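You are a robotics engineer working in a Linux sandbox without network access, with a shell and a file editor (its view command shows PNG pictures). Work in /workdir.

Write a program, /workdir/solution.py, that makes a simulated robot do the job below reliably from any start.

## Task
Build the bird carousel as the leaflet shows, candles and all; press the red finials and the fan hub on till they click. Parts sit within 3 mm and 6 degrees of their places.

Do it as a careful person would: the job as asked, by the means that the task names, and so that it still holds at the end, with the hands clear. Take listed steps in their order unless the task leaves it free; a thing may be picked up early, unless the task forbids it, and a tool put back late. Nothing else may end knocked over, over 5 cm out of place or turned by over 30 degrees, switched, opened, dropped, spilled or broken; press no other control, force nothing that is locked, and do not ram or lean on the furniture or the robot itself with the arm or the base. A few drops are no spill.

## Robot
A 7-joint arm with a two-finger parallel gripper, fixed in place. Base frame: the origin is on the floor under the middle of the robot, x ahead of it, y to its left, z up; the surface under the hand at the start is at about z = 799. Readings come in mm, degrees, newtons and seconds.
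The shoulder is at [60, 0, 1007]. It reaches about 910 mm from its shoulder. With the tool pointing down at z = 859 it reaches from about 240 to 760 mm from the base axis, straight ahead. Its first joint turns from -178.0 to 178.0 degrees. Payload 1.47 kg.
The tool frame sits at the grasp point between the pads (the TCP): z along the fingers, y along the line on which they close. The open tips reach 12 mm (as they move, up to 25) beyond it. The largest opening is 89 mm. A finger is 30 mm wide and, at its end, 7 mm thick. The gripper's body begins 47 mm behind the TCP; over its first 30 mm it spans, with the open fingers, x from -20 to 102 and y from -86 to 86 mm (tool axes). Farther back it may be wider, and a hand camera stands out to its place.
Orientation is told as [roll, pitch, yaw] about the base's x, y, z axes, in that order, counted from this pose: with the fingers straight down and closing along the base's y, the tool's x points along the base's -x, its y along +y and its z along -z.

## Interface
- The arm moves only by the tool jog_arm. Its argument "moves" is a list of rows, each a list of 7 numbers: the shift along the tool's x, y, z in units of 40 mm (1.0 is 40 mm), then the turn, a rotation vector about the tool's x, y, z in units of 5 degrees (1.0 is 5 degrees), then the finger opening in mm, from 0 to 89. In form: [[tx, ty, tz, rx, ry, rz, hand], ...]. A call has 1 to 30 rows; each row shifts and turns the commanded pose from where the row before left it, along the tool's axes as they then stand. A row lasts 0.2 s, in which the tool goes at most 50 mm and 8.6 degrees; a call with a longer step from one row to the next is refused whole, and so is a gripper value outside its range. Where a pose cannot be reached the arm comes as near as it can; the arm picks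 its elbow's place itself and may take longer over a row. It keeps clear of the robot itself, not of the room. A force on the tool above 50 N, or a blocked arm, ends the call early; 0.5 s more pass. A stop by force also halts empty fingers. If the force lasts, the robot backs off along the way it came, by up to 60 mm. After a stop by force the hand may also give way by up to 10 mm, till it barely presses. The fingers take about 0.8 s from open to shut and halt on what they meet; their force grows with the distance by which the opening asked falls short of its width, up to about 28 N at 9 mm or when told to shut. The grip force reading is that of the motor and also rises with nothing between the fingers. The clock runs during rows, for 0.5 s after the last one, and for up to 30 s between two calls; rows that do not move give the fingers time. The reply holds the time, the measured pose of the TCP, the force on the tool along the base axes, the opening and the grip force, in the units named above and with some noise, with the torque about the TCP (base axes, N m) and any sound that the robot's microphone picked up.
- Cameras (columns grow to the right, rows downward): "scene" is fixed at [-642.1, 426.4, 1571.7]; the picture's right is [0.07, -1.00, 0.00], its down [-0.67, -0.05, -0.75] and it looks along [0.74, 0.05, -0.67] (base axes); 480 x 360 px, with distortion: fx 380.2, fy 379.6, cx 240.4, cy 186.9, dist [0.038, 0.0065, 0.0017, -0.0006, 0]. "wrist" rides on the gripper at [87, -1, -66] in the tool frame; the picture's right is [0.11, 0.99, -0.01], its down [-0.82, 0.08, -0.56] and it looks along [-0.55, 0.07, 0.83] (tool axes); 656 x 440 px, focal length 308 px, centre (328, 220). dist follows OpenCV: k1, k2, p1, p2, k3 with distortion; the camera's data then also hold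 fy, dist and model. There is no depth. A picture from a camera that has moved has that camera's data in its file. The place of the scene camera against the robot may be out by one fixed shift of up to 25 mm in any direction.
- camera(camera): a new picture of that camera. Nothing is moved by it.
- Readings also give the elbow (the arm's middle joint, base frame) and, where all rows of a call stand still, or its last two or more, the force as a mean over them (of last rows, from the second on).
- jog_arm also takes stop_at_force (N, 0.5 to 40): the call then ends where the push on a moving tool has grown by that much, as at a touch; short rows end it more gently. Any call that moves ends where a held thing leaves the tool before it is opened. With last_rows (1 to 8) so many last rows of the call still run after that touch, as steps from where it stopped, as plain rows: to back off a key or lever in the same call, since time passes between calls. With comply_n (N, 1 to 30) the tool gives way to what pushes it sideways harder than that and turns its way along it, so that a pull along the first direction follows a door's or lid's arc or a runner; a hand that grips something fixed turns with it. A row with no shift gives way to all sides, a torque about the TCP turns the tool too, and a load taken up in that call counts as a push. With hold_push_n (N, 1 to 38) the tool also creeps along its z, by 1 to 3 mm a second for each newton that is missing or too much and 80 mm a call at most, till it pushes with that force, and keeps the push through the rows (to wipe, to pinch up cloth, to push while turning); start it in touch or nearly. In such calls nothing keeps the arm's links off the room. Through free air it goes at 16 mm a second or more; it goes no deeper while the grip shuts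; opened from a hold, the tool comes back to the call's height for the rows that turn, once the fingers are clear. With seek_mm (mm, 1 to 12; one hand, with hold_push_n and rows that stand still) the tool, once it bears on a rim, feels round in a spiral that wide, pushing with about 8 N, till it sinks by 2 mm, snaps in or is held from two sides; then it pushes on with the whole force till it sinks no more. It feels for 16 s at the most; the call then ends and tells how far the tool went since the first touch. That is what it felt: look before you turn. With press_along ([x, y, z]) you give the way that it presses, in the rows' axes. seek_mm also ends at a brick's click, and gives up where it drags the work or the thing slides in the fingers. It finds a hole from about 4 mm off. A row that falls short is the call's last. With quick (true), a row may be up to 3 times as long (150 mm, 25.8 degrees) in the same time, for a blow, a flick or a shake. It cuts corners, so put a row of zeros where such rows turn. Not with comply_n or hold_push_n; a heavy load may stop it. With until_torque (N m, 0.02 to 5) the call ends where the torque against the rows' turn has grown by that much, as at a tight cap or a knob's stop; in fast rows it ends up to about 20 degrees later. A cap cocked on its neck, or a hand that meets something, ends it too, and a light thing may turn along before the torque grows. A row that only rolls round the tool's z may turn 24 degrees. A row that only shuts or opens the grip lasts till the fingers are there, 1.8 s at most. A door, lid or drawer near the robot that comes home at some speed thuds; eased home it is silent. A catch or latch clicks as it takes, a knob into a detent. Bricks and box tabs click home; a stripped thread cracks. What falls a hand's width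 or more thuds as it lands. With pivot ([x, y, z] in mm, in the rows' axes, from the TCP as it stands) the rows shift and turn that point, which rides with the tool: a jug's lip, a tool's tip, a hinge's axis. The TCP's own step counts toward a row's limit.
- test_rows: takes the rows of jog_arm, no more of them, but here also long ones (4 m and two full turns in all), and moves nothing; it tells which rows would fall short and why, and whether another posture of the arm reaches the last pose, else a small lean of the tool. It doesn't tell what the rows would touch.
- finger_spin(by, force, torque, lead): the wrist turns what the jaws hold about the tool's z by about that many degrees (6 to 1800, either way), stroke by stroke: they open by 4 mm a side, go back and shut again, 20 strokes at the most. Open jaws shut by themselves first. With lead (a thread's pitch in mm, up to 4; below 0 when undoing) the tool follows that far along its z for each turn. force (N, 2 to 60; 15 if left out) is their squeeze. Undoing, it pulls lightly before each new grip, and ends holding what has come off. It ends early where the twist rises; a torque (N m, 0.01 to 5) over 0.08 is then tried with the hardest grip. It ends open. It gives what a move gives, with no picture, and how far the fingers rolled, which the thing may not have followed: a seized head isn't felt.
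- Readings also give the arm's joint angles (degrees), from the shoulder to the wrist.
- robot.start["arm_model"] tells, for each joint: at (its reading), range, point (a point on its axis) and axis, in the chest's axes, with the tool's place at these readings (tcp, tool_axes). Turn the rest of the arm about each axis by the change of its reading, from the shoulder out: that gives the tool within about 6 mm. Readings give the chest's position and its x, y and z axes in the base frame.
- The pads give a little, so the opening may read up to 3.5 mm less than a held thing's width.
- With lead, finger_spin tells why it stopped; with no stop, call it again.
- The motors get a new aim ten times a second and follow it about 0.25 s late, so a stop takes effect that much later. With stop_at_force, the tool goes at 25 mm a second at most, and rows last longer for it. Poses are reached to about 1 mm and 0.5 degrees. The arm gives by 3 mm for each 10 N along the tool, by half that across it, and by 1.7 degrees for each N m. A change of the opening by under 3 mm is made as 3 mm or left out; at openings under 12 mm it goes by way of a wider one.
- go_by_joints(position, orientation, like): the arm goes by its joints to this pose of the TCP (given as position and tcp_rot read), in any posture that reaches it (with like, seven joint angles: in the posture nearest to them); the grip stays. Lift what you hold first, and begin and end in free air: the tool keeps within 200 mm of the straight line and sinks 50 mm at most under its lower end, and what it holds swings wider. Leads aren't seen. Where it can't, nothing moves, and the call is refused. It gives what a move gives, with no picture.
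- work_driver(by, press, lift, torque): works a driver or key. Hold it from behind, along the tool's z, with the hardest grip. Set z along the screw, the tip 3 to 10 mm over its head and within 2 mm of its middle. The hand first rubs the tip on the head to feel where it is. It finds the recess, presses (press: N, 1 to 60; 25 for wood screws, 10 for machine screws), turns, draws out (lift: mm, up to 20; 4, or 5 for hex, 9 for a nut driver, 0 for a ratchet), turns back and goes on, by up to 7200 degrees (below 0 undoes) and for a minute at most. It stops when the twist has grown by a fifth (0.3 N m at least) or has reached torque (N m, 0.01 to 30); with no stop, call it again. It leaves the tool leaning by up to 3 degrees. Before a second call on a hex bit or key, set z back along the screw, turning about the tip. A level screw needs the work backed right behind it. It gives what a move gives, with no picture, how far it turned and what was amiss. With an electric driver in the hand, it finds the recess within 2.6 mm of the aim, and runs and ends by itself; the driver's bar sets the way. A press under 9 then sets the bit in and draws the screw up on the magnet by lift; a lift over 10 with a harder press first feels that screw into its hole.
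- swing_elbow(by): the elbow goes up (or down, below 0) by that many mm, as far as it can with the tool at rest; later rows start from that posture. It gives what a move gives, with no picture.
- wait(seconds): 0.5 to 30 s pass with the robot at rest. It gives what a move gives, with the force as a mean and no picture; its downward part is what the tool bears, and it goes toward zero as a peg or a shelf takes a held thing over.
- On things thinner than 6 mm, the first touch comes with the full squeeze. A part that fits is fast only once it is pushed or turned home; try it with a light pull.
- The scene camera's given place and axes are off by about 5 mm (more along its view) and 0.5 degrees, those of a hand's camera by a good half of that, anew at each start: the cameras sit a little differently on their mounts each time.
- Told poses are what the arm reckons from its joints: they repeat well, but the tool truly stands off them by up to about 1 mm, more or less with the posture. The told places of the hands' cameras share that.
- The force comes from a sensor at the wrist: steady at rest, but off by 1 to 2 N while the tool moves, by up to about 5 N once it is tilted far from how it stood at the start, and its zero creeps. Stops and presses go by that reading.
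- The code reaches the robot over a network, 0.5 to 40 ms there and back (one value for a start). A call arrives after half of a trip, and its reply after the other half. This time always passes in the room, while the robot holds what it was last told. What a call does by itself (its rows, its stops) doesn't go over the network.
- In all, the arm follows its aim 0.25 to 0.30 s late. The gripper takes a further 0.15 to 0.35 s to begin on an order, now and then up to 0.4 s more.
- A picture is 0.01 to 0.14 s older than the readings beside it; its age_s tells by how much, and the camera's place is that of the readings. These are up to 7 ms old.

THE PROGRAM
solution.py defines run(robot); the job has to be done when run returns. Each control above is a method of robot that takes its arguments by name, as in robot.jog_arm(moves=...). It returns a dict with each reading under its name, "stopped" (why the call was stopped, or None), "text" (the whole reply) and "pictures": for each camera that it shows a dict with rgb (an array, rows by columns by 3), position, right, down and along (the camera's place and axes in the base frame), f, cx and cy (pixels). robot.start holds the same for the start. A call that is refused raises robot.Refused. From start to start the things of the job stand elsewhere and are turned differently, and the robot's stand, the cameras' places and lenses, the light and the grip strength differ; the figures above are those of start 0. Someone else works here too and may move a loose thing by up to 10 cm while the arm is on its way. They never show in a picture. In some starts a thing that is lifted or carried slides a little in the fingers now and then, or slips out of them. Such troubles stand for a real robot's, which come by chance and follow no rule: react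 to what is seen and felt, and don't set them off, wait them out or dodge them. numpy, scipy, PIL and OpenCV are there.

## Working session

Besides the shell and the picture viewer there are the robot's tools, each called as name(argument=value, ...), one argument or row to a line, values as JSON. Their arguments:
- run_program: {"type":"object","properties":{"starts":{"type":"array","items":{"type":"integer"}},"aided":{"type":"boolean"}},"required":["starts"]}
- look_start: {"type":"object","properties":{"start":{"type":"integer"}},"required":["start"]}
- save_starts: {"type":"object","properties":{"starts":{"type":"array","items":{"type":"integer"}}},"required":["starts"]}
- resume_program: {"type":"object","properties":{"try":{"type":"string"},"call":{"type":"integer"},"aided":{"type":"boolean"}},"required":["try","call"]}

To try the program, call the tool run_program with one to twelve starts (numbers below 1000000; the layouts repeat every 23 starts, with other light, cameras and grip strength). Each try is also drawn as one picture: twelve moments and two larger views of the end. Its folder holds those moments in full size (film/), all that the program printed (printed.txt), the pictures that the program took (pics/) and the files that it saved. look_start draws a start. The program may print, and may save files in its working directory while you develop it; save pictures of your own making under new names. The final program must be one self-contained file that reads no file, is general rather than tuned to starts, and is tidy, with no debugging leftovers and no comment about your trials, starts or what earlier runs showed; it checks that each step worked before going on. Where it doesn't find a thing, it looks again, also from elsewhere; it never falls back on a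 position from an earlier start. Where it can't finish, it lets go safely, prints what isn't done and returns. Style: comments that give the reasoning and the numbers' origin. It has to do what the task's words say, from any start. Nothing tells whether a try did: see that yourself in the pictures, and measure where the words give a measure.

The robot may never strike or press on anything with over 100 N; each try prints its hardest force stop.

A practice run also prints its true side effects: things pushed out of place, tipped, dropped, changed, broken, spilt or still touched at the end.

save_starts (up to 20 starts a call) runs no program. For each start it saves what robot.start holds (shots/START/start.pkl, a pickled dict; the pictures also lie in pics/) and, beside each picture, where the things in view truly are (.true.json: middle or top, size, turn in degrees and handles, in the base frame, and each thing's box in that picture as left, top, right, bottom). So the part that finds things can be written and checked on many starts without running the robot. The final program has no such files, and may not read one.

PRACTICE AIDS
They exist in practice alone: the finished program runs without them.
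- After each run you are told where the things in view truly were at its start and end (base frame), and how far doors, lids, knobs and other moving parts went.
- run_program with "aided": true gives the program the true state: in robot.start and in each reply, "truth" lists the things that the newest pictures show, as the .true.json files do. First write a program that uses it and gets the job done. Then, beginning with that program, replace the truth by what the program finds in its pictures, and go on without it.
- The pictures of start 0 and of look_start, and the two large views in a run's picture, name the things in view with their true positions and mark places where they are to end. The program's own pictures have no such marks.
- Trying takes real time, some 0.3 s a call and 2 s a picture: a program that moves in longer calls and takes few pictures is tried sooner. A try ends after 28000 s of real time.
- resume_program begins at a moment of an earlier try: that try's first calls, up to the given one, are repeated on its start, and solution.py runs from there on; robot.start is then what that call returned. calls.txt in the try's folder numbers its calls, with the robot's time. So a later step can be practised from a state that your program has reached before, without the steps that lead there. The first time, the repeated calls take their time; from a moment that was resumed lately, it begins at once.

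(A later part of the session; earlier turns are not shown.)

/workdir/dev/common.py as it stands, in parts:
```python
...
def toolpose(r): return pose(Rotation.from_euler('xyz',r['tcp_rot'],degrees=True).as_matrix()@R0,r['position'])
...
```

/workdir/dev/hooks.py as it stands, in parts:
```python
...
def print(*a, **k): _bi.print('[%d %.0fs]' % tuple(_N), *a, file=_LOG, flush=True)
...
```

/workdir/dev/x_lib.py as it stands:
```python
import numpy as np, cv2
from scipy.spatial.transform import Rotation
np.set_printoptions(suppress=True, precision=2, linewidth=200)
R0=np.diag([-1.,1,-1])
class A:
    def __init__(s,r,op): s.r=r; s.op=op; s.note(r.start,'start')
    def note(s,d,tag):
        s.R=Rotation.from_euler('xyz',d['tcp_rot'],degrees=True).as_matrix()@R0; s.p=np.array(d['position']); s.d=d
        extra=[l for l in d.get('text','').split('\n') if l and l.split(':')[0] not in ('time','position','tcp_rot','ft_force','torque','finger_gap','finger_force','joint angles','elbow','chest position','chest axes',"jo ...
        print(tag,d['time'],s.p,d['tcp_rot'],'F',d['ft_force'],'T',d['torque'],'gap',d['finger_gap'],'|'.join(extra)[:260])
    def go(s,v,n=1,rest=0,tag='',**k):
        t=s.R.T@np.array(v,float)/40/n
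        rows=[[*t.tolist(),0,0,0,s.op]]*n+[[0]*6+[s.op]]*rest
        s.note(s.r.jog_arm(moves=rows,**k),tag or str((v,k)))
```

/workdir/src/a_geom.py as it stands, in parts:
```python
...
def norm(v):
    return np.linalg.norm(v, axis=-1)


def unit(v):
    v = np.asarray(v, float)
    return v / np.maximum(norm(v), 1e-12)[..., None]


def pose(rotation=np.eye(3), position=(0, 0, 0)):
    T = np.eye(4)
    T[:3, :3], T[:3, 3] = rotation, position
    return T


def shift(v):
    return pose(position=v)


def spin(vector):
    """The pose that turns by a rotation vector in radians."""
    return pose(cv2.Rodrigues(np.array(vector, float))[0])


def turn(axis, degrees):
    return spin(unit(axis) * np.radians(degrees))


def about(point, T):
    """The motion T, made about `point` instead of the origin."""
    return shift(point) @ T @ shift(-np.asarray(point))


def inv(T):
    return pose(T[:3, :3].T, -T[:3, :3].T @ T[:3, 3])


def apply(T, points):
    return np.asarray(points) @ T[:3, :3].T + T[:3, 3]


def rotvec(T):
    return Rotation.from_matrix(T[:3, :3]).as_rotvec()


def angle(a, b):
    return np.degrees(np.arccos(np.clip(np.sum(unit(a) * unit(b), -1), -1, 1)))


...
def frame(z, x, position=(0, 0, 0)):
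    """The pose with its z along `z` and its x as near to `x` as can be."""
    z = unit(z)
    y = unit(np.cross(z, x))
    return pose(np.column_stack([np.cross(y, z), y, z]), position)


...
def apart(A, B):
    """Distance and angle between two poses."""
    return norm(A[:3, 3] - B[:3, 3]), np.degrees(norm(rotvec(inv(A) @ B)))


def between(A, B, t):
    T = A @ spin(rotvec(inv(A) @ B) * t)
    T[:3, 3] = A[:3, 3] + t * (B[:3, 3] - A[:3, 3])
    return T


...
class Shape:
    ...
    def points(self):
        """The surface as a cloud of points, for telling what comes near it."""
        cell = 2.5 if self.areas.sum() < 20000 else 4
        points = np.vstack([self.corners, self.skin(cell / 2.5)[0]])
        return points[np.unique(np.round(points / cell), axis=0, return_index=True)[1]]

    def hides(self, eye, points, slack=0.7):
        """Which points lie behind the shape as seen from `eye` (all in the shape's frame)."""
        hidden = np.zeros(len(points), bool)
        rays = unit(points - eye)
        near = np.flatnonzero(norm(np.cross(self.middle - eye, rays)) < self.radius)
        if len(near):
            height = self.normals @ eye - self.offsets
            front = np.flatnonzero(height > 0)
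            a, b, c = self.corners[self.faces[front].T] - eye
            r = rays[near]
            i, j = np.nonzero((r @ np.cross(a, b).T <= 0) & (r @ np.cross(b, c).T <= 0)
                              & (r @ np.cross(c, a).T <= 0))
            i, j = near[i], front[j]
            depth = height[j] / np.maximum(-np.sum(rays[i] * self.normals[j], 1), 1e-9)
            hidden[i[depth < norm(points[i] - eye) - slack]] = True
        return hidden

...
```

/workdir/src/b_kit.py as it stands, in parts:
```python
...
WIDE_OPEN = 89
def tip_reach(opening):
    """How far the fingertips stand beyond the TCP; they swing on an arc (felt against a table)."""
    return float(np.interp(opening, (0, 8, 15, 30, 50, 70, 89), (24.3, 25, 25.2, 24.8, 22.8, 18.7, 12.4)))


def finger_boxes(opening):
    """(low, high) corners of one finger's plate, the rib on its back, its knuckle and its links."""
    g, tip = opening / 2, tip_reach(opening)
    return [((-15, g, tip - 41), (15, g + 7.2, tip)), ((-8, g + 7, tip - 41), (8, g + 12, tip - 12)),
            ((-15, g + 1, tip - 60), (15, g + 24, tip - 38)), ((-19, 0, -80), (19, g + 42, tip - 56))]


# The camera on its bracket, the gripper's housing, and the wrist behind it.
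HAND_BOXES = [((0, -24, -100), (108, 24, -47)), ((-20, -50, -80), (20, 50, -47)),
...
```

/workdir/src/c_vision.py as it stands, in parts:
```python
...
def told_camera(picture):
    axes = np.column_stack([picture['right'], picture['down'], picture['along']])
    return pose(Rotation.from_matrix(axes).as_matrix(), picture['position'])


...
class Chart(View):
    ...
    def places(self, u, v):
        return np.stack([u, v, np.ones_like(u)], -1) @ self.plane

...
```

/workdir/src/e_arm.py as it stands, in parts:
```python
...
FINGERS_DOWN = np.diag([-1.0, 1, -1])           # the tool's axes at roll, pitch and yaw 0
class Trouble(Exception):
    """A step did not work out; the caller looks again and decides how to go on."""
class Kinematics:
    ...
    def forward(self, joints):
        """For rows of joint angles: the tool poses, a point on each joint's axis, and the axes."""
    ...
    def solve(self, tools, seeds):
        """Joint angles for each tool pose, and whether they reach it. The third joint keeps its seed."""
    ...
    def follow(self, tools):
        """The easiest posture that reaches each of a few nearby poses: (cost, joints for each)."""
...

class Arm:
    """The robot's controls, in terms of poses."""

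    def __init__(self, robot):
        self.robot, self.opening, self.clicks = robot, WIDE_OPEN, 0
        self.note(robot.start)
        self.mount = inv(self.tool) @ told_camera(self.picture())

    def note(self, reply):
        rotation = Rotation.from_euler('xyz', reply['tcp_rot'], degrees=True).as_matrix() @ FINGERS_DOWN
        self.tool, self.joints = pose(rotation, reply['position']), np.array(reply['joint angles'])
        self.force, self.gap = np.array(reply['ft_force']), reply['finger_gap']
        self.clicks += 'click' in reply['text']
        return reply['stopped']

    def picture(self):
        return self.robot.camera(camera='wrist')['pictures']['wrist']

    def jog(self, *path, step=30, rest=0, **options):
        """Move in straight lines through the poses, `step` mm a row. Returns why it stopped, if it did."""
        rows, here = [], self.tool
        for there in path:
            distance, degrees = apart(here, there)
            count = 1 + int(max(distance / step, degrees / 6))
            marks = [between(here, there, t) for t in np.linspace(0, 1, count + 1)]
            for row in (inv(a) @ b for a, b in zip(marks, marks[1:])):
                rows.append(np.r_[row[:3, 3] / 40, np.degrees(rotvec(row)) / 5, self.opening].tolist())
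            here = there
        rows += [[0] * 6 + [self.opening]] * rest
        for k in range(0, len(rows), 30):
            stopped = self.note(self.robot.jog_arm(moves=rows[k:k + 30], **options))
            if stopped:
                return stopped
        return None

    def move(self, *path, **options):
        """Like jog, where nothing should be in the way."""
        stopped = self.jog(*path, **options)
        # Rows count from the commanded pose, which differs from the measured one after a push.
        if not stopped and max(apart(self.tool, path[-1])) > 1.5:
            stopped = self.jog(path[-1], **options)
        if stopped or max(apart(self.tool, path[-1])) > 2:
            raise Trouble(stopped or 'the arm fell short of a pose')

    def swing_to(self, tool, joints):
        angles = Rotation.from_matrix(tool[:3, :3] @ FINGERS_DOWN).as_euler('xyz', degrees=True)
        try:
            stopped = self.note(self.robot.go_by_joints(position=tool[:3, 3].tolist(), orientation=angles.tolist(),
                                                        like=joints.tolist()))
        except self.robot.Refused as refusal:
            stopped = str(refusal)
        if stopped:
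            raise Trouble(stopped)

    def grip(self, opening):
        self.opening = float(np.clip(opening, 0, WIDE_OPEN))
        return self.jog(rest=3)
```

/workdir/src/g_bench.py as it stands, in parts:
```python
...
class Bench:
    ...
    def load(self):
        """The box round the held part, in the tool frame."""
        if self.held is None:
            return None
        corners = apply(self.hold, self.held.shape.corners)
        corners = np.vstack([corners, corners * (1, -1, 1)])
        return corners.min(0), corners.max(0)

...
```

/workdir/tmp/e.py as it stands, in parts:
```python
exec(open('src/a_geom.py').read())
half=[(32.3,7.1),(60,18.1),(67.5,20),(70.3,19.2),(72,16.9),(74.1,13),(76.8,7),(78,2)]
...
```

View /workdir/tmp/m.png

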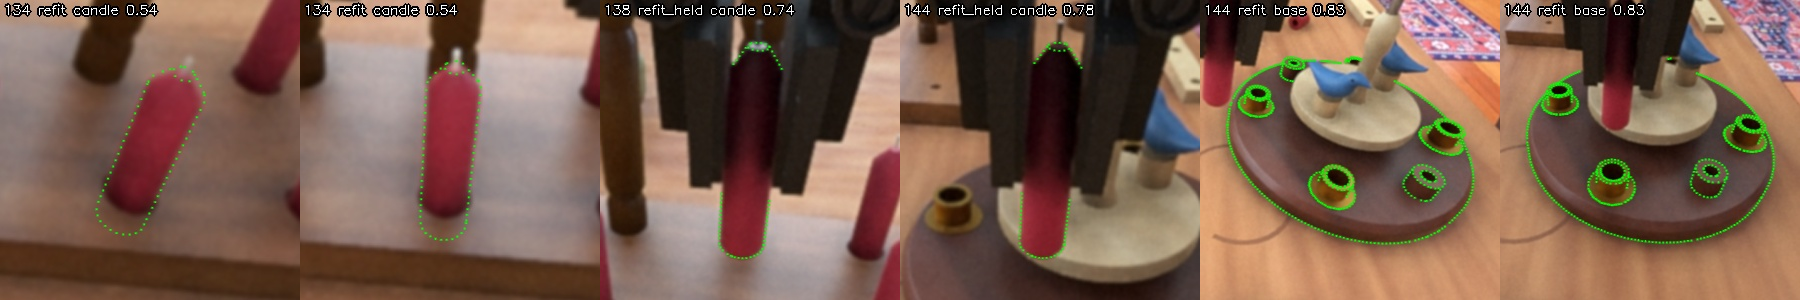

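```bash
cd /workdir
cat > tmp/t.py <<'EOF'
exec(open('/workdir/dev/common.py').read())
calls=pickle.load(open(sys.argv[1]+'/calls.pkl','rb'))
aim=None
for n,name,k,d in calls:
    if name=='go_by_joints': aim=toolpose(dict(position=k['position'],tcp_rot=k['orientation']))
    elif name=='jog_arm' and aim is not None:
        a0=aim
        for r in k['moves']: aim=aim@shift(np.array(r[:3])*40)@spin(np.radians(np.array(r[3:6])*5))
        if d['stopped']:
            m=toolpose(d); v=(aim-a0)[:3,3]; t=(m-a0)[:3,3]@v/(v@v); aim=between(a0,aim,t)
    else: continue
    m=toolpose(d)
    if int(sys.argv[2])<=n<=int(sys.argv[3]): print(n,name[:3],len(k.get('moves',[])),'%.1f'%(norm(np.array(k.get('moves',[[0]*3])[0][:3]))*40),(m-aim)[:3,3].round(2),np.degrees(rotvec(m@inv(aim))).round(2),'S' if d['stopped'] else '')
EOF
python3 tmp/t.py runs/012_start0 53 165
```

```text
53 go_ 0 0.0 [ 0.12 -0.12 -0.12] [-0.08  0.23 -0.1 ] 
54 jog 2 0.2 [ 0.24 -0.33 -0.45] [-0.1  -0.25 -0.2 ] 
56 jog 4 24.8 [-0.31  0.07 -0.39] [-0.28 -0.22  0.2 ] 
58 go_ 0 0.0 [ 0.05 -0.17 -0.31] [-0.12 -0.04 -0.  ] 
59 jog 2 0.4 [ 0.1  -0.44 -0.72] [-0.23 -0.08 -0.  ] 
61 jog 13 5.0 [-0.5  -0.85 -0.3 ] [ 0.1  -0.02 -0.16] 
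62 jog 3 0.0 [-0.4  -0.85 -0.1 ] [ 0.1  -0.02 -0.16] 
63 jog 8 6.7 [-0.22 -0.63 -0.3 ] [ 0.1  -0.02 -0.16] 
65 jog 3 20.9 [-0.03 -0.57  0.07] [ 0.1  -0.02 -0.16] 
66 go_ 0 0.0 [-0.34 -0.21 -0.51] [-0.23 -0.08 -0.28] 
67 jog 2 13.0 [-0.27 -0.08  0.2 ] [ 0.07 -0.13 -0.06] 
69 jog 4 24.8 [-0.08  0.05 -0.09] [0.12 0.01 0.17] 
71 jog 1 27.4 [-0.29 -0.39 -0.08] [-0.05 -0.08  0.04] 
72 jog 3 1.3 [-0.3  -0.18 -0.08] [-0.23 -0.16 -0.09] 
73 jog 15 1.1 [-0.06 -0.04  1.34] [ 0.04 -0.18 -0.22] 
75 jog 3 0.0 [-0.06  0.06  0.14] [ 0.04 -0.18  0.28] 
76 jog 6 13.0 [-0.65  0.02  0.65] [ 0.04 -0.18  0.28] 
78 go_ 0 0.0 [-0.02 -0.52 -0.31] [ 0.27  0.18 -0.26] 
79 jog 2 26.0 [ 0.07  0.08 -0.69] [-0.17  0.3  -0.02] 
81 jog 4 24.8 [ 0.12 -0.64 -0.42] [-0.11  0.09 -0.03] 
83 jog 13 5.0 [ 0.36 -0.1   0.45] [-0.16 -0.13  0.08] 
84 jog 3 0.0 [ 0.56 -0.1  -0.55] [-0.16 -0.13  0.08] 
85 jog 8 6.7 [ 0.46  0.63 -0.45] [-0.16 -0.13 -0.02] 
87 jog 4 24.8 [ 0.23  0.01 -1.16] [-0.06  0.13  0.03] 
88 go_ 0 0.0 [-0.27 -0.19 -0.31] [-0.29  0.07 -0.08] 
89 jog 3 19.0 [ 0.32 -0.68 -0.66] [ 0.01  0.02 -0.22] 
91 jog 4 24.8 [-0.06  0.58 -0.22] [ 0.07  0.12 -0.21] 
93 jog 1 28.8 [ 0.11  0.18 -0.57] [-0.12  0.21 -0.14] 
94 jog 2 1.8 [ 0.43 -0.36 -0.12] [-0.23  0.29 -0.03] 
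95 jog 11 1.2 [ 0.72 -0.45 -0.04] [-0.28  0.21  0.01] S
96 jog 4 2.8 [0.26 0.02 0.21] [0.05 0.3  0.17] 
97 jog 10 1.2 [-0.16  0.6  -0.08] [ 0.09  0.23 -0.01] 
99 jog 3 0.0 [-0.16  0.6  -0.08] [ 0.09  0.23 -0.01] 
100 jog 6 13.0 [-0.12  0.21 -0.13] [ 0.17  0.22 -0.07] 
102 jog 2 24.5 [ 0.36  0.26 -0.43] [ 0.09  0.23 -0.01] 
103 go_ 0 0.0 [-0.77 -2.91 -0.51] [ 0.12 -0.   -0.03] 
104 jog 4 20.6 [-0.14  0.1  -0.27] [ 0.11 -0.04  0.18] 
105 jog 2 3.0 [-0.5  -0.51  0.35] [ 0.17 -0.13 -0.15] 
107 jog 4 25.1 [0.35 0.68 0.1 ] [ 0.09 -0.13  0.02] 
109 jog 13 4.9 [ 0.12 -0.81  0.75] [ 0.07  0.05 -0.15] 
110 jog 3 0.0 [ 0.12 -0.81  0.75] [ 0.07  0.05 -0.15] 
111 jog 8 6.7 [ 0.26 -0.46  0.55] [ 0.07  0.05 -0.15] 
113 jog 4 23.7 [ 0.55 -0.37  0.54] [ 0.12  0.14 -0.15] 
114 go_ 0 0.0 [-0.41 -0.17  0.  ] [ 0.03  0.2  -0.07] 
115 go_ 0 0.0 [-0.56  0.18  0.29] [-0.01 -0.24  0.14] 
116 jog 3 17.1 [-0.17 -0.34  0.  ] [0.02 0.12 0.13] 
118 jog 4 24.6 [-0.28 -0.19 -0.43] [-0.18 -0.18 -0.23] 
120 jog 1 27.8 [ 0.04 -0.15 -0.33] [-0.08 -0.09 -0.05] 
121 jog 3 1.4 [ 0.47 -0.03  0.36] [ 0.02 -0.    0.13] 
122 jog 11 1.2 [ 0.02 -0.19  0.  ] [-0.03  0.05  0.14] S
123 jog 5 2.0 [-0.35  0.14  0.89] [0.07 0.14 0.32] 
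124 jog 11 1.1 [-0.15  0.08  1.14] [0.16 0.23 0.01] 
126 jog 3 0.0 [-0.25  0.08  1.14] [ 0.24 -0.2   0.01] 
127 jog 6 13.0 [ 0.09 -0.05  1.06] [ 0.24 -0.2   0.01] 
129 jog 5 24.8 [ 0.75 -0.07  0.85] [ 0.24 -0.2   0.01] 
130 go_ 0 0.0 [-0.38 -0.14 -0.21] [-0.09 -0.07 -0.21] 
131 jog 5 29.2 [-0.31 -0.36 -0.2 ] [0.19 0.18 0.22] 
133 jog 4 24.8 [ 0.24 -0.47  0.14] [-0.04 -0.02 -0.15] 
135 jog 14 4.7 [ 0.58 -0.12  0.3 ] [-0.14  0.   -0.27] 
136 jog 3 0.0 [ 0.58 -0.12  0.2 ] [-0.14  0.   -0.27] 
137 jog 8 6.7 [ 0.08  0.29 -0.2 ] [-0.14  0.   -0.27] 
139 jog 4 29.9 [-0.12 -0.02  0.4 ] [-0.14  0.   -0.27] 
140 go_ 0 0.0 [0.01 0.33 0.49] [-0.06 -0.02  0.25] 
141 jog 4 26.5 [ 0.44 -0.33 -0.71] [ 0.09  0.17 -0.2 ] 
143 jog 4 24.6 [-0.09 -0.46 -0.02] [ 0.22 -0.06 -0.27] 
145 jog 1 28.5 [-0.59 -0.09  0.78] [ 0.11  0.   -0.19] 
146 jog 3 1.6 [-0.13  0.18  0.09] [ 0.    0.06 -0.11] 
147 jog 14 1.2 [ 0.06  0.53 -0.01] [-0.02  0.08 -0.19] S
148 jog 5 2.0 [ 0.03 -0.31  0.29] [-0.13  0.14 -0.21] 
149 jog 14 1.2 [ 0.02 -0.07 -0.  ] [-0.15  0.15 -0.12] S
150 jog 4 3.0 [ 0.45 -0.21  0.4 ] [-0.26  0.21 -0.04] 
151 jog 14 1.2 [ 0.42  0.25 -0.01] [ 0.25 -0.21 -0.04] S
152 jog 5 2.0 [-0.08  0.1  -0.21] [ 0.14 -0.15  0.04] 
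153 jog 14 1.1 [-0.16  0.28 -0.  ] [ 0.12 -0.14  0.05] S
154 jog 4 2.9 [-0.3  -0.57  0.3 ] [ 0.01 -0.07  0.13] 
155 jog 14 1.2 [-0.22 -0.32 -0.02] [-0.01 -0.06  0.15] S
156 jog 5 2.0 [ 0.3  -0.26  0.28] [-0.12  0.    0.23] 
157 jog 14 1.2 [ 0.4   0.15 -0.01] [-0.14  0.01  0.24] S
158 jog 5 2.1 [0.12 0.13 0.09] [-0.19  0.   -0.15] 
159 jog 14 1.2 [-0.04  0.01 -0.  ] [-0.12  0.07 -0.23] S
160 jog 5 2.1 [-0.56  0.17  0.3 ] [-0.13 -0.43 -0.12] 
161 jog 14 1.2 [-0.54  0.4  -0.02] [-0.06 -0.45 -0.1 ] S
162 jog 5 2.0 [-0.42 -0.29 -0.01] [-0.06  0.09  0.  ] 
163 jog 14 1.2 [-0.2   0.48  0.02] [ 0.05 -0.09  0.  ] S
164 jog 4 2.9 [-0.49 -0.19 -0.68] [ 0.2  -0.32  0.08] 
165 jog 13 1.2 [-0.13  0.09  0.  ] [ 0.23 -0.36  0.1 ] S
```

```bash
cd /workdir && cat dev/x_lib.py > solution.py; cat >> solution.py <<'EOF'
import sys,pickle
def run(robot):
    sys.stdout=open('log.txt','w')
    a=A(robot,1.9)
    a.go((0,0,40),2,rest=1)
    L=[]
    R=a.R.copy()
    def step(v,w=(0,0,0)):
        d=robot.jog_arm(moves=[[*(R.T@np.array(v,float)/40).tolist(),*(np.array(w)/5).tolist(),1.9]])
        c=robot.camera(camera='wrist')['pictures']['wrist'] if False else None
        L.append((v,w,d['position'],d['tcp_rot'],d['joint angles']))
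    for ax in range(3):
        for sg in (1,-1):
            for k in range(16): step(np.eye(3)[ax]*0.2*sg)
    for ax in range(3):
        for k in range(14): step((0,0,0),np.eye(3)[ax]*0.1)
    pickle.dump(L,open('L.pkl','wb'))
EOF
```

```text
(no output)
```

resume_program(
  try="012_start0",
  call=146,
)

```text
start 0: the program ran to its end; ended at 319 s after 139 calls; force stops 0; side effects: carousel candle1 is still touched; picture: runs/014_start0/film.png
truly, at the start (base frame, mm): carousel turntable middle [662.0, 262.0, 869.0], turned 67.0 degrees; little blue bird middle [595.0, 49.0, 817.0], turned 48.0 degrees; little blue bird middle [497.0, -47.0, 817.0], turned -32.0 degrees; turned pillar middle [495.0, 187.0, 863.0], turned -178.0 degrees; turned pillar middle [525.0, 154.0, 863.0], turned -35.0 degrees; bridge bar middle [371.0, 41.0, 804.0], turned -43.0 degrees; fan vane middle [22.0, 454.0, 819.0], turned 138.0 degrees; fan vane middle [67.0, 504.0, 819.0], turned 138.0 degrees; fan vane middle [112.0, 554.0, 819.0], turned 138.0 degrees; fan vane middle [77.0, 362.0, 814.0], turned 0.0 degrees; fan vane middle [146.0, 434.0, 819.0], turned -42.0 degrees; fan vane middle [223.0, 432.0, 805.0], turned 61.0 degrees; little red candle middle [462.0, 158.0, 830.0], turned -119.0 degrees; little red candle middle [492.0, 124.0, 830.0], turned 21.0 degrees; little red candle middle [521.0, 91.0, 830.0], turned 58.0 degrees; little red candle middle [555.0, 120.0, 830.0], turned 87.0 degrees
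truly, at the end (base frame, mm): carousel turntable middle [257.0, 277.0, 887.0], turned 167.0 degrees; little blue bird middle [251.0, 251.0, 857.0], turned -14.0 degrees; little blue bird middle [263.0, 304.0, 857.0], turned 166.0 degrees; turned pillar middle [495.0, 187.0, 863.0], turned -178.0 degrees; turned pillar middle [525.0, 154.0, 863.0], turned -35.0 degrees; bridge bar middle [371.0, 41.0, 804.0], turned -43.0 degrees; fan vane middle [22.0, 454.0, 819.0], turned 138.0 degrees; fan vane middle [67.0, 504.0, 819.0], turned 138.0 degrees; fan vane middle [112.0, 554.0, 819.0], turned 138.0 degrees; fan vane middle [77.0, 362.0, 814.0], turned 0.0 degrees; fan vane middle [146.0, 434.0, 819.0], turned -42.0 degrees; fan vane middle [223.0, 432.0, 805.0], turned 61.0 degrees; little red candle middle [462.0, 158.0, 830.0], turned -119.0 degrees; little red candle middle [231.0, 338.0, 898.0], turned -70.0 degrees; little red candle middle [521.0, 91.0, 830.0], turned 58.0 degrees; little red candle middle [555.0, 120.0, 830.0], turned 87.0 degrees
```

```bash
cd /workdir && python3 - <<'EOF'
import pickle,numpy as np
np.set_printoptions(suppress=True,precision=2,linewidth=200)
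L=pickle.load(open('runs/014_start0/L.pkl','rb')); c=np.zeros(3); w=np.zeros(3); last=None
for v,ww,p,r,j in L:
    c+=v; w+=ww
    if last is None or np.abs(np.r_[p,r]-last).max()>0.25: print(c,w,p,r,j)
    last=np.r_[p,r]
EOF
```

```text
[0.2 0.  0. ] [0. 0. 0.] [230.0, 339.7, 923.6] [0.0, -15.2, -48.1] [58.3, -9.0, 11.9, 133.5, -12.9, 63.1, -55.3]
[0.6 0.  0. ] [0. 0. 0.] [230.9, 339.7, 923.6] [0.0, -15.2, -48.1] [58.2, -8.9, 11.9, 133.4, -13.0, 63.1, -55.4]
[2.2 0.  0. ] [0. 0. 0.] [232.2, 339.8, 923.7] [0.0, -15.2, -48.1] [58.2, -8.8, 11.8, 133.3, -13.0, 63.1, -55.5]
[1.6 0.  0. ] [0. 0. 0.] [230.9, 339.8, 923.6] [0.0, -15.2, -48.0] [58.2, -8.9, 11.9, 133.4, -13.0, 63.1, -55.4]
[0.2 0.  0. ] [0. 0. 0.] [230.0, 339.6, 923.6] [0.0, -15.2, -48.0] [58.3, -9.0, 12.0, 133.5, -12.9, 63.1, -55.3]
[0.  1.2 0. ] [0. 0. 0.] [229.9, 341.0, 923.7] [0.0, -15.2, -48.0] [58.3, -8.8, 12.0, 133.3, -13.0, 63.1, -55.2]
[0.  2.6 0. ] [0. 0. 0.] [229.8, 341.6, 923.7] [0.0, -15.2, -48.0] [58.3, -8.6, 12.1, 133.1, -13.0, 63.2, -55.1]
[0. 2. 0.] [0. 0. 0.] [230.2, 340.7, 923.6] [0.0, -15.2, -48.1] [58.3, -8.8, 12.0, 133.3, -12.9, 63.1, -55.2]
[0.  0.6 0. ] [0. 0. 0.] [230.0, 339.6, 923.5] [0.0, -15.2, -48.1] [58.3, -9.0, 12.0, 133.5, -12.9, 63.1, -55.3]
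[0.  0.  0.6] [0. 0. 0.] [230.0, 339.8, 924.6] [0.0, -15.2, -48.1] [58.3, -9.0, 12.0, 133.4, -12.9, 63.3, -55.4]
[0.  0.  1.4] [0. 0. 0.] [230.1, 340.0, 925.6] [0.0, -15.2, -48.1] [58.3, -9.1, 12.0, 133.3, -12.9, 63.4, -55.4]
[0.  0.  2.4] [0. 0. 0.] [230.0, 338.7, 926.5] [0.0, -15.2, -48.1] [58.2, -9.4, 11.9, 133.4, -12.8, 63.6, -55.5]
[0.  0.  3.2] [0. 0. 0.] [231.2, 338.6, 927.3] [0.0, -15.2, -48.1] [58.2, -9.4, 11.9, 133.2, -12.8, 63.7, -55.7]
[0.  0.  2.8] [0. 0. 0.] [231.3, 338.7, 926.4] [0.0, -15.2, -48.1] [58.2, -9.3, 11.9, 133.3, -12.9, 63.5, -55.6]
[0. 0. 2.] [0. 0. 0.] [229.8, 339.8, 925.2] [0.0, -15.2, -48.0] [58.2, -9.1, 12.0, 133.3, -12.9, 63.4, -55.4]
[0. 0. 1.] [0. 0. 0.] [230.0, 339.8, 924.3] [0.0, -15.2, -48.1] [58.2, -9.0, 12.0, 133.4, -12.9, 63.2, -55.3]
[0. 0. 0.] [0. 0. 0.] [229.8, 339.9, 923.3] [0.0, -15.2, -48.0] [58.2, -8.9, 12.0, 133.5, -12.9, 63.1, -55.3]
[0. 0. 0.] [0.5 0.  0. ] [229.9, 339.8, 923.3] [-0.7, -15.3, -47.9] [58.2, -8.4, 12.0, 132.9, -12.7, 63.8, -55.7]
[0. 0. 0.] [1.3 0.  0. ] [230.1, 340.2, 923.4] [-1.4, -15.3, -47.7] [58.1, -7.9, 11.9, 132.2, -12.5, 64.5, -56.0]
[0. 0. 0.] [1.4 0.3 0. ] [230.0, 339.8, 923.3] [-1.1, -14.9, -47.8] [58.1, -8.3, 11.8, 132.7, -12.3, 64.0, -56.2]
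[0. 0. 0.] [1.4 0.6 0. ] [230.1, 340.0, 923.4] [-1.5, -14.6, -47.7] [58.0, -8.1, 11.6, 132.5, -11.8, 64.1, -56.7]
[0. 0. 0.] [1.4 1.  0. ] [230.1, 339.7, 923.3] [-1.2, -14.2, -47.7] [58.0, -8.5, 11.5, 132.9, -11.6, 63.6, -56.9]
[0. 0. 0.] [1.4 1.4 0.1] [230.3, 339.9, 923.4] [-1.6, -13.9, -48.1] [57.9, -8.3, 11.4, 132.6, -11.1, 63.9, -57.0]
[0. 0. 0.] [1.4 1.4 0.6] [230.1, 339.7, 923.3] [-1.3, -13.9, -48.5] [57.9, -8.5, 11.4, 132.8, -11.2, 63.6, -56.6]
[0. 0. 0.] [1.4 1.4 0.9] [230.2, 339.8, 923.4] [-1.3, -13.9, -49.0] [57.8, -8.4, 11.5, 132.7, -11.1, 63.7, -56.2]
```

```bash
cd /workdir
python3 - <<'EOF'
import re
p='src/e_arm.py'; s=open(p).read()
i=s.index('class Arm:')
s=s[:i]+'''class Arm:
    """The robot's controls, in terms of poses. `tool` is the measured pose, `aim` the commanded one."""

    def __init__(self, robot):
        self.robot, self.opening, self.clicks = robot, WIDE_OPEN, 0
        self.note(robot.start)
        self.aim, self.mount, self.pictures = self.tool, np.eye(4), 0
        self.picture()

    def note(self, reply):
        rotation = Rotation.from_euler('xyz', reply['tcp_rot'], degrees=True).as_matrix() @ FINGERS_DOWN
        self.tool, self.joints = pose(rotation, reply['position']), np.array(reply['joint angles'])
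        self.gap = reply['finger_gap']
        self.clicks += 'click' in reply['text']
        return reply['stopped']

    def picture(self):
        """A picture of the hand camera. Its told place on the tool is kept as a running mean."""
        picture = self.robot.camera(camera='wrist')['pictures']['wrist']
        self.pictures += 1
        self.mount = between(self.mount, inv(self.tool) @ told_camera(picture), 1 / self.pictures)
        return picture

    def jog(self, *path, step=30, rest=0, **options):
        """Move in straight lines through the poses, `step` mm a row. Returns why it stopped, if it did."""
        marks = [self.aim]
        for there in path:
            distance, degrees = apart(marks[-1], there)
            count = 1 + int(max(distance / step, degrees / 6))
            marks += [between(marks[-1], there, k / count) for k in range(1, count + 1)]
        marks += marks[-1:] * rest
        steps = [inv(a) @ b for a, b in zip(marks, marks[1:])]
        rows = [np.r_[T[:3, 3] / 40, np.degrees(rotvec(T)) / 5, self.opening].tolist() for T in steps]
        for k in range(0, len(rows), 30):
            stopped = self.note(self.robot.jog_arm(moves=rows[k:k + 30], **options))
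            if stopped:
                self.aim = self.tool
                return stopped
        self.aim = marks[-1] if max(apart(self.tool, marks[-1])) < 2 else self.tool
        return None

    def move(self, *path, step=30):
        """Like jog, where nothing should be in the way; it ends at rest."""
        stopped = self.jog(*path, step=step, rest=1)
        if not stopped and max(apart(self.tool, path[-1])) > 2:
            stopped = self.jog(path[-1], step=step, rest=1)
        if stopped or max(apart(self.tool, path[-1])) > 2:
            raise Trouble(stopped or 'the arm fell short of a pose')

    def swing_to(self, tool, joints):
        angles = Rotation.from_matrix(tool[:3, :3] @ FINGERS_DOWN).as_euler('xyz', degrees=True)
        try:
            stopped = self.note(self.robot.go_by_joints(position=tool[:3, 3].tolist(), orientation=angles.tolist(),
                                                        like=joints.tolist())) or self.jog(rest=1)
        except self.robot.Refused as refusal:
            stopped = str(refusal)
        self.aim = self.tool
        if stopped:
            raise Trouble(stopped)

    def line_up(self, tool, point):
        """Go to a pose so that `point` (in the tool frame) is within about 0.3 mm of its place.

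        The arm's aim moves in steps of 1 mm and 0.5 degrees, coarser than a peg's play; a step of
        lean about the TCP makes up for the fraction of a millimetre.
        """
        self.move(tool, step=8)
        target = apply(tool, point)
        for _ in range(2):
            if norm((target - apply(self.tool, point))[:2]) < 0.25:
                break
            options = []
            for a, b in itertools.product((-0.5, 0, 0.5), repeat=2):
                T = about(self.tool[:3, 3], turn(X, a) @ turn(Y, b)) @ self.tool
                miss = target - apply(T, point)
                options.append((norm((miss - miss.round())[:2]) + 0.15 * apart(T, tool)[1], shift(miss.round()) @ T))
            self.move(cheapest(options))

    def grip(self, opening):
        self.opening = float(np.clip(opening, 0, WIDE_OPEN))
        self.jog(rest=3)
'''
open(p,'w').write(s)

p='src/a_geom.py'; s=open(p).read()
s=s.replace('''def between(A, B, t):''','''def cheapest(options):
    """The item of the (cost, item) pair with the least cost."""
    return min(options, key=lambda option: option[0])[1]


def between(A, B, t):''')
s=s.replace('''    def hides(self, eye, points, slack=0.7):''','''    def resting_tilts(self, poses):
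        """How far from upright the shape comes to rest when it is let go on a table at each pose."""
        volumes = self.areas * self.offsets
        centroid = volumes @ self.corners[self.faces].sum(1) / 4 / volumes.sum()
        corners, down = self.corners[ConvexHull(self.corners).vertices] - centroid, -np.array(poses)[:, 2, :3]
        for _ in range(1500):
            # It tips a little about its lowest corner, whichever that is by now.
            lowest = corners[np.argmax(down @ corners.T, 1)]
            down = unit(down - 0.03 / self.radius * (lowest - np.sum(lowest * down, 1, keepdims=True) * down))
        return angle(down, -Z)

    def hides(self, eye, points, slack=0.7):''')
open(p,'w').write(s)
EOF
cat > src/f_plan.py <<'EOF'


# ---------------------------------------------------------------------------------------------
# Planning: which grasp, and which way, leave the hand enough room
# ---------------------------------------------------------------------------------------------

Grasp = collections.namedtuple('Grasp', 'pose width cost')                  # the tool's pose in the part's frame
Place = collections.namedtuple('Place', 'pose cost seat', defaults=(0, None))       # a pose for the part
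Visit = collections.namedtuple('Visit', 'cost place opening stops joints')  # stops: there, behind it, above it
Plan = collections.namedtuple('Plan', 'cost grasp take give')

# Where a part may be pinched: (point, closing axis, width, how far the tips should reach past it, cost).
# The dearer pinches of birds, bridge and vanes serve to turn over one that lies on its side.
PINCHES = {
    'turntable': [(146.5 * Z, Y, 5.9, 6, 0), (115 * Z, Y, 5.9, 10, 1), (74 * Z, Y, 14.8, 10, 0.5)],
    'bird': [(X + 22 * Z, Y, 16.8, 9, 0), (0.6 * X + 31 * Z, unit((43, 0, 8)), 43.8, 6, 5)],
    'candle': [(42 * Z, Y, 12.8, 12, 0)],
    'pillar': [(98 * Z, Y, 15.8, 18, 0), (75 * Z, Y, 15.8, 12, 0.5)],
    'bridge': [(24 * X + 8 * Z, Y, 22, 6, 0), (38 * X + 8 * Z, Y, 22, 6, 1), (24 * X + 5.5 * Z, Z, 11, 3, 5)],
    'finial': [(10 * Z, Y, 18.6, 7, 0)],
    'hub': [(11 * Z, Y, 48, 8, 0)],
    'vane': [(15.5 * X + 10 * Z, Y, 9.7, 8, 0), (19 * X + 2 * Z, Y, 9.7, 7, 0.5),
             (19 * X + 3 * Y + 6.15 * Z, Z, 12.3, 5, 5), (19 * X - 3 * Y + 6.15 * Z, Z, 12.3, 5, 5)]}
# The turns about its z that leave a part the same to the fingers.
ROUND = range(0, 360, 15)
SAME_TO_HOLD = {'bird': (0,), 'bridge': (0, 180), 'vane': (0,)}

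# Clearances at which the hand's boxes (plate, rib, knuckle, links, camera, housing, housing, wrist)
# and a carried part are comfortable. The farther from the tips, the less exactly they are known.
COMFORT = np.array([3.5, 4, 7, 9, 12, 14, 20, 25, 12])
TOO_TIGHT = 0.2         # share of those clearances below which a pose is ruled out
BACK_OFF = 65           # the hand looks at a part from this far behind the grasp
LIFT = 45               # clears the pegs of the rack and the board three times over


def grasps_for(kind, shape, scale):
    """Every way of laying the pads over the pinch points that keeps the rest of the hand off the part."""
    grasps = []
    for point, axis, width, depth, cost in PINCHES[kind]:
        # Less than 3 mm inside a pad's edge, a rounded part is squeezed out.
        for side, pitch, deep, along in itertools.product((1, -1), ROUND, {depth, (depth + 3) / 2, 3}, range(-12, 13, 6)):
            z = apply(turn(axis, pitch), np.cross(axis, X if axis[0] == 0 else Y))
            T = frame(z, np.cross(side * axis, z), point * scale) @ shift((along, 0, deep - tip_reach(width * scale)))
            if Room(shape.points, -np.inf).spare(T, width * scale + 1.2) > 0.1:
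                grasps.append(Grasp(T, width * scale, cost + 3.5 * (1 - deep / depth) ** 2 + (along / 10) ** 2))
    return grasps


class Room:
    """The table and a cloud of points that the hand must keep clear of."""

    def __init__(self, points, table):
        self.points, self.table = points, table

    def near(self, point, radius):
        return Room(self.points[norm(self.points - point) < radius], self.table)

    def heights(self, tools, low, high):
        """How far each box in the tool frame stays above the table, for one tool pose or many."""
        up = tools[..., 2, :3]
        return up @ (low + high).T / 2 - np.abs(up) @ (high - low).T / 2 + tools[..., 2, 3:] - self.table

    def spare(self, tool, opening, load=None):
        """The hand's least clearance as a share of what is comfortable; `load` is a box in the tool frame."""
        low, high = hand_boxes(opening, load)
        gaps = self.heights(tool, low, high)
        if gaps.min() > 0:
            x, y, z = np.float32(apply(inv(tool), self.points).T)
            y = np.abs(y)       # the hand is the same on both sides

            def outside(a, b):
                return np.max([a[0] - x, x - b[0], a[1] - y, y - b[1], a[2] - z, z - b[2]], 0)

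            close = outside(low.min(0), high.max(0)) < 45
            x, y, z = x[close], y[close], z[close]
            gaps = np.minimum(gaps, outside(low.T[..., None], high.T[..., None]).min(1, initial=np.inf))
        return np.min(gaps / COMFORT[:len(gaps)])

    def tightness(self, tools, opening):
        """A cost for the tightest of these poses; infinite if the hand would touch something."""
        least = 1.5
        for tool in tools:
            least = min(least, self.spare(tool, opening))
            if least < TOO_TIGHT:
                return np.inf
        return 1.2 * (1 / least - 1 / 1.5)

    def clears_arm(self, links):
        """Whether the forearm and the wrist (at most 55 mm from their centre lines) stay clear."""
        spine = np.vstack([*np.linspace(links[:, 3], links[:, 4], 8), links[:, 6]])
        high = self.points[self.points[:, 2] > spine[:, 2].min() - 70]
        return spine[:, 2].min() > self.table + 75 and not np.any(cKDTree(spine).query(high)[0] < 70)


class Planner:
    """Weighs poses of the hand; `shunned` lists tool poses at which something has gone wrong."""

    def __init__(self, kinematics, room, shunned):
        self.kinematics, self.room, self.shunned = kinematics, room, shunned

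    def options(self, grasp, places):
        """(least cost, place, tool pose) of the places where the hand clears the table, the cheapest first."""
        tools = np.array([place.pose for place in places]) @ grasp.pose
        lean = angle(tools[:, :3, 2], -Z)
        costs = (lean / 50) ** 2 + [place.cost for place in places]
        for other in self.shunned:
            costs += 3 * (norm((tools - other)[:, :3, 3]) < 30) * (np.abs(tools - other)[:, :3, :3].max((1, 2)) < 0.2)
        spare = np.min(self.room.heights(tools, *hand_boxes(grasp.width + 4)) / COMFORT[:-1], 1)
        return [(costs[k], places[k], tools[k]) for k in np.argsort(costs) if lean[k] < 93 and spare[k] > TOO_TIGHT]

    def visit(self, options, openings, rise, limit=np.inf):
        """The best of the options, or None. The hand must be free both along its fingers and up by `rise`."""
        ranked = []
        for cost, place, tool in options:
            if cost >= limit:
                break
            if cost + self.room.tightness([tool], openings[0]) >= limit:
                continue
            room = self.room.near(apply(tool, -150 * Z), 300)
            way = [tool @ shift(-back * Z) for back in (0, 15, 35, BACK_OFF)]
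            tight = room.tightness(way + [shift(up * Z) @ tool for up in (20, LIFT, rise)], openings[0])
            if cost + tight < limit:
                # Wider jaws forgive more, so take the widest that costs little room.
                opening = max(o for o in openings if o == openings[0] or room.tightness(way, o) < tight + 0.3)
                stops = [tool, way[-1], shift(rise * Z) @ tool]
                ranked.append(Visit(cost + tight + 0.3 * (opening == openings[0]), place, opening, stops, None))
        best = None
        for option in sorted(ranked, key=lambda visit: visit.cost):
            if option.cost >= limit:
                break
            strain, joints = self.kinematics.follow(option.stops)
            if option.cost + strain < limit and self.room.clears_arm(self.kinematics.forward(joints)[1]):
                best = option._replace(cost=option.cost + strain, joints=joints)
                limit = best.cost - 0.2
        return best

    def to_give(self, grasp, places, rise, limit=np.inf):
        return self.visit(self.options(grasp, places), grasp.width + np.array([4, 8]), rise, limit)

    def plan(self, grasps, starts, goals, rise):
        """A good Plan for bringing a part from one of the starts to one of the goals, or None."""
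        ranked = []
        for grasp in grasps:
            takes = self.options(grasp, starts)
            gives = takes and self.options(grasp, goals)
            if gives:
                ranked.append((grasp.cost + takes[0][0] + gives[0][0], gives[0][0], grasp, takes))
        best, limit = None, 25
        for least, least_give, grasp, takes in sorted(ranked, key=lambda entry: entry[0]):
            if least >= limit:
                break
            take = self.visit(takes, grasp.width + np.array([5, 10, 18]), LIFT, limit - grasp.cost - least_give)
            give = take and self.to_give(grasp, goals, rise, limit - grasp.cost - take.cost)
            if give:
                best = Plan(grasp.cost + take.cost + give.cost, grasp, take, give)
                limit = 0.85 * best.cost - 0.2      # only a clearly better plan is worth more search
        return best

    def raised(self, tool, joints, level):
        """The pose above `tool` at the given height, drawn towards the robot if need be, and its joints."""
        inward = unit((self.kinematics.shoulder - tool[:3, 3]) * (1, 1, 0))
        up = max(level - tool[2, 3], 0)
        tools = [shift(up * (Z + pull * inward)) @ tool for pull in (0, 0.3, 0.6, 1, -0.5)]
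        solved, reached = self.kinematics.solve(tools, joints)
        strain = np.where(reached, self.kinematics.strain(solved), np.inf) + np.arange(5)
        return (tools[strain.argmin()], solved[strain.argmin()]) if reached.any() else (tool, joints)

    def route(self, start, end, opening, load):
        """The lowest clear way between two (tool, joints): straight up, across by the joints, straight down."""
        high = Room(self.room.points + 25 * Z, self.room.table + 25)
        for level in self.room.table + np.arange(100, 501, 40):
            (first, a), (last, b) = self.raised(*start, level), self.raised(*end, level)
            joints = np.linspace(a, b, 3 + int(np.max(np.abs(b - a) / (2, 2, 3, 2, 4, 4, 8))))
            tools, links, _ = self.kinematics.forward(joints)
            ramps = [between(*ramp, t) for ramp in ((start[0], first), (end[0], last)) for t in (0.3, 0.5, 0.75)]
            if (all(high.spare(tool, opening, load) > 1.2 for tool in tools) and self.room.clears_arm(links)
                    and all(self.room.spare(tool, opening) > 0.1 for tool in ramps)):
                # go_by_joints refuses a way that strays far from the straight line, so long arcs are split.
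                sag = min(first[2, 3], last[2, 3]) - tools[:, 2, 3].min()
                pieces = 1 + int(max(np.abs(b - a)[:6].max() / 75, sag / 35))
                marks = np.linspace(0, len(joints) - 1, pieces + 1).astype(int)[1:-1]
                return first, [(tools[k], joints[k]) for k in marks] + [(last, b)]
        raise Trouble('there is no clear way for the arm')
EOF
python3 - <<'EOF'
p='/workdir/src/b_kit.py'; s=open(p).read()
i=s.index('# The camera on its bracket')
s=s[:i]+'''def hand_boxes(opening, load=None):
    """Low and high corners of a finger, the camera, the gripper's housing, the wrist and a carried load."""
    rest = [((0, -24, -100), (108, 24, -47)), ((-20, -50, -80), (20, 50, -47)),
            ((-42, -58, -150), (60, 58, -75)), ((-48, -48, -290), (48, 48, -150))]
    return np.array(finger_boxes(opening) + rest + ([load] if load else []), np.float32).swapaxes(0, 1)
'''
open(p,'w').write(s)
EOF
cat dev/t_plan.py dev/t_find.py
```

```text
exec(open('/workdir/dev/common.py').read())
cv2.setNumThreads(1)
def job_for(s):
    d=pickle.load(open(f'shots/{s}/start.pkl','rb'))
    class R: start=d; camera=lambda s,**k:d
    b=Job(R()); views,th=survey(s); sc,err,L=pickle.load(open(f'tmp/found{s}.pkl','rb'))
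    for v in views: v.correct(err)
    b.scale=sc; b.shapes={k:Shape(v,sc) for k,v in SOLIDS.items()}; b.bodies=[Body(a,b.shapes[a],T) for a,T in L]; b.base=b.bodies[0]; b.built=[b.base]; b.table=b.base.pose[2,3]
    b.edge=find_table_edge(views,b.base.pose[:3,3],b.on_table(b.kinematics.shoulder)); b.clutter=find_clutter(views,b.edge,b.bodies); b.overview=views
    return b
if __name__=='__main__':
  for s in map(int,sys.argv[1:]):
    b=job_for(s); line=''; t0=time.time()
    for k in PARTS:
        line+=' | '+k[:3]
        for p in b.all_of(k):
            t=time.time(); r=b.plan(p); t=time.time()-t
            if r:
                line+=' %.1f(%.0f,%.0f)'%(r[0].cost+r[1].cost+r[2].cost,angle(r[1].tool[:3,2],-Z),angle(r[2].tool[:3,2],-Z)); par,seat=r[2].choice
            else: line+=' NONE[%.0f]'%angle(p.pose[:3,2],Z); par,seat=b.free_seats(k)[0]
            if t>4: line+='<%.0fs>'%t
            p.pose=par.pose@seat; b.built.append(p)
    print(s,'%.0fs'%(time.time()-t0),line,flush=True)
exec(open('/workdir/dev/common.py').read())
cv2.setNumThreads(1)
B=pickle.load(open('tmp/bases.pkl','rb'))
N={'turntable':1,'candle':4,'bird':2,'bridge':1,'hub':1,'finial':2,'vane':6,'pillar':2,'rack':1,'board':1}
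for s in map(int,sys.argv[1:]):
    views,th=survey(s); T,sc,err=B[s]
    dz=[t for t in th if t['name']=='bridge bar'][0]['foot_top_z'][0]-T[2,3]; T=shift(dz*Z)@T; err=err@shift(-dz*Z)
    for v in views: v.correct(err)
    mid=np.array([330,290,T[2,3]]); A=Atlas(views,mid,500)
    others=[Body('base',Shape(SOLIDS['base'],sc),T)]
    t0=time.time(); line=''
    for k,n in N.items():
        a=A
        if k in('pillar','rack','board'):
            m=np.mean([b.pose[:3,3] for b in others if b.kind==('vane' if k=='board' else 'candle') and b.pose[2,2]>.99],0); m[2]=mid[2]; a=Atlas(views,m,110)
        c=search(k,Shape(SOLIDS[k],sc),USUAL_RESTS[k],n,a,others)
        tr=[t for t in th if KIND[t['name']]==k]; bad=''
        for t in tr:
            b=min(c[:n],key=lambda b:norm(b.middle[:2]-t['centre'][:2])); d=norm(b.middle[:2]-t['centre'][:2]); tl=angle(b.pose[:3,2],Z)
            dy=wrap(bearing(b.pose[:3,0])-t['yaw']) if k in('vane','bird') else 0
            if d>8 or abs(tl-t['tilt'])>10 or abs(dy)>12: bad+=' [BAD d%.0f tilt %.0f/%d yaw %.0f]'%(d,tl,t['tilt'],dy)
        line+=' %s %s%s'%(k[:3],'/'.join('%.0f'%(100*x.score) for x in c[n-1:n+1]),bad)
        others+=c[:n]
    print(s,'%.0fs'%(time.time()-t0),line,flush=True)
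    pickle.dump((sc,err,[(b.kind,b.pose) for b in others]),open(f'tmp/found{s}.pkl','wb'))
```

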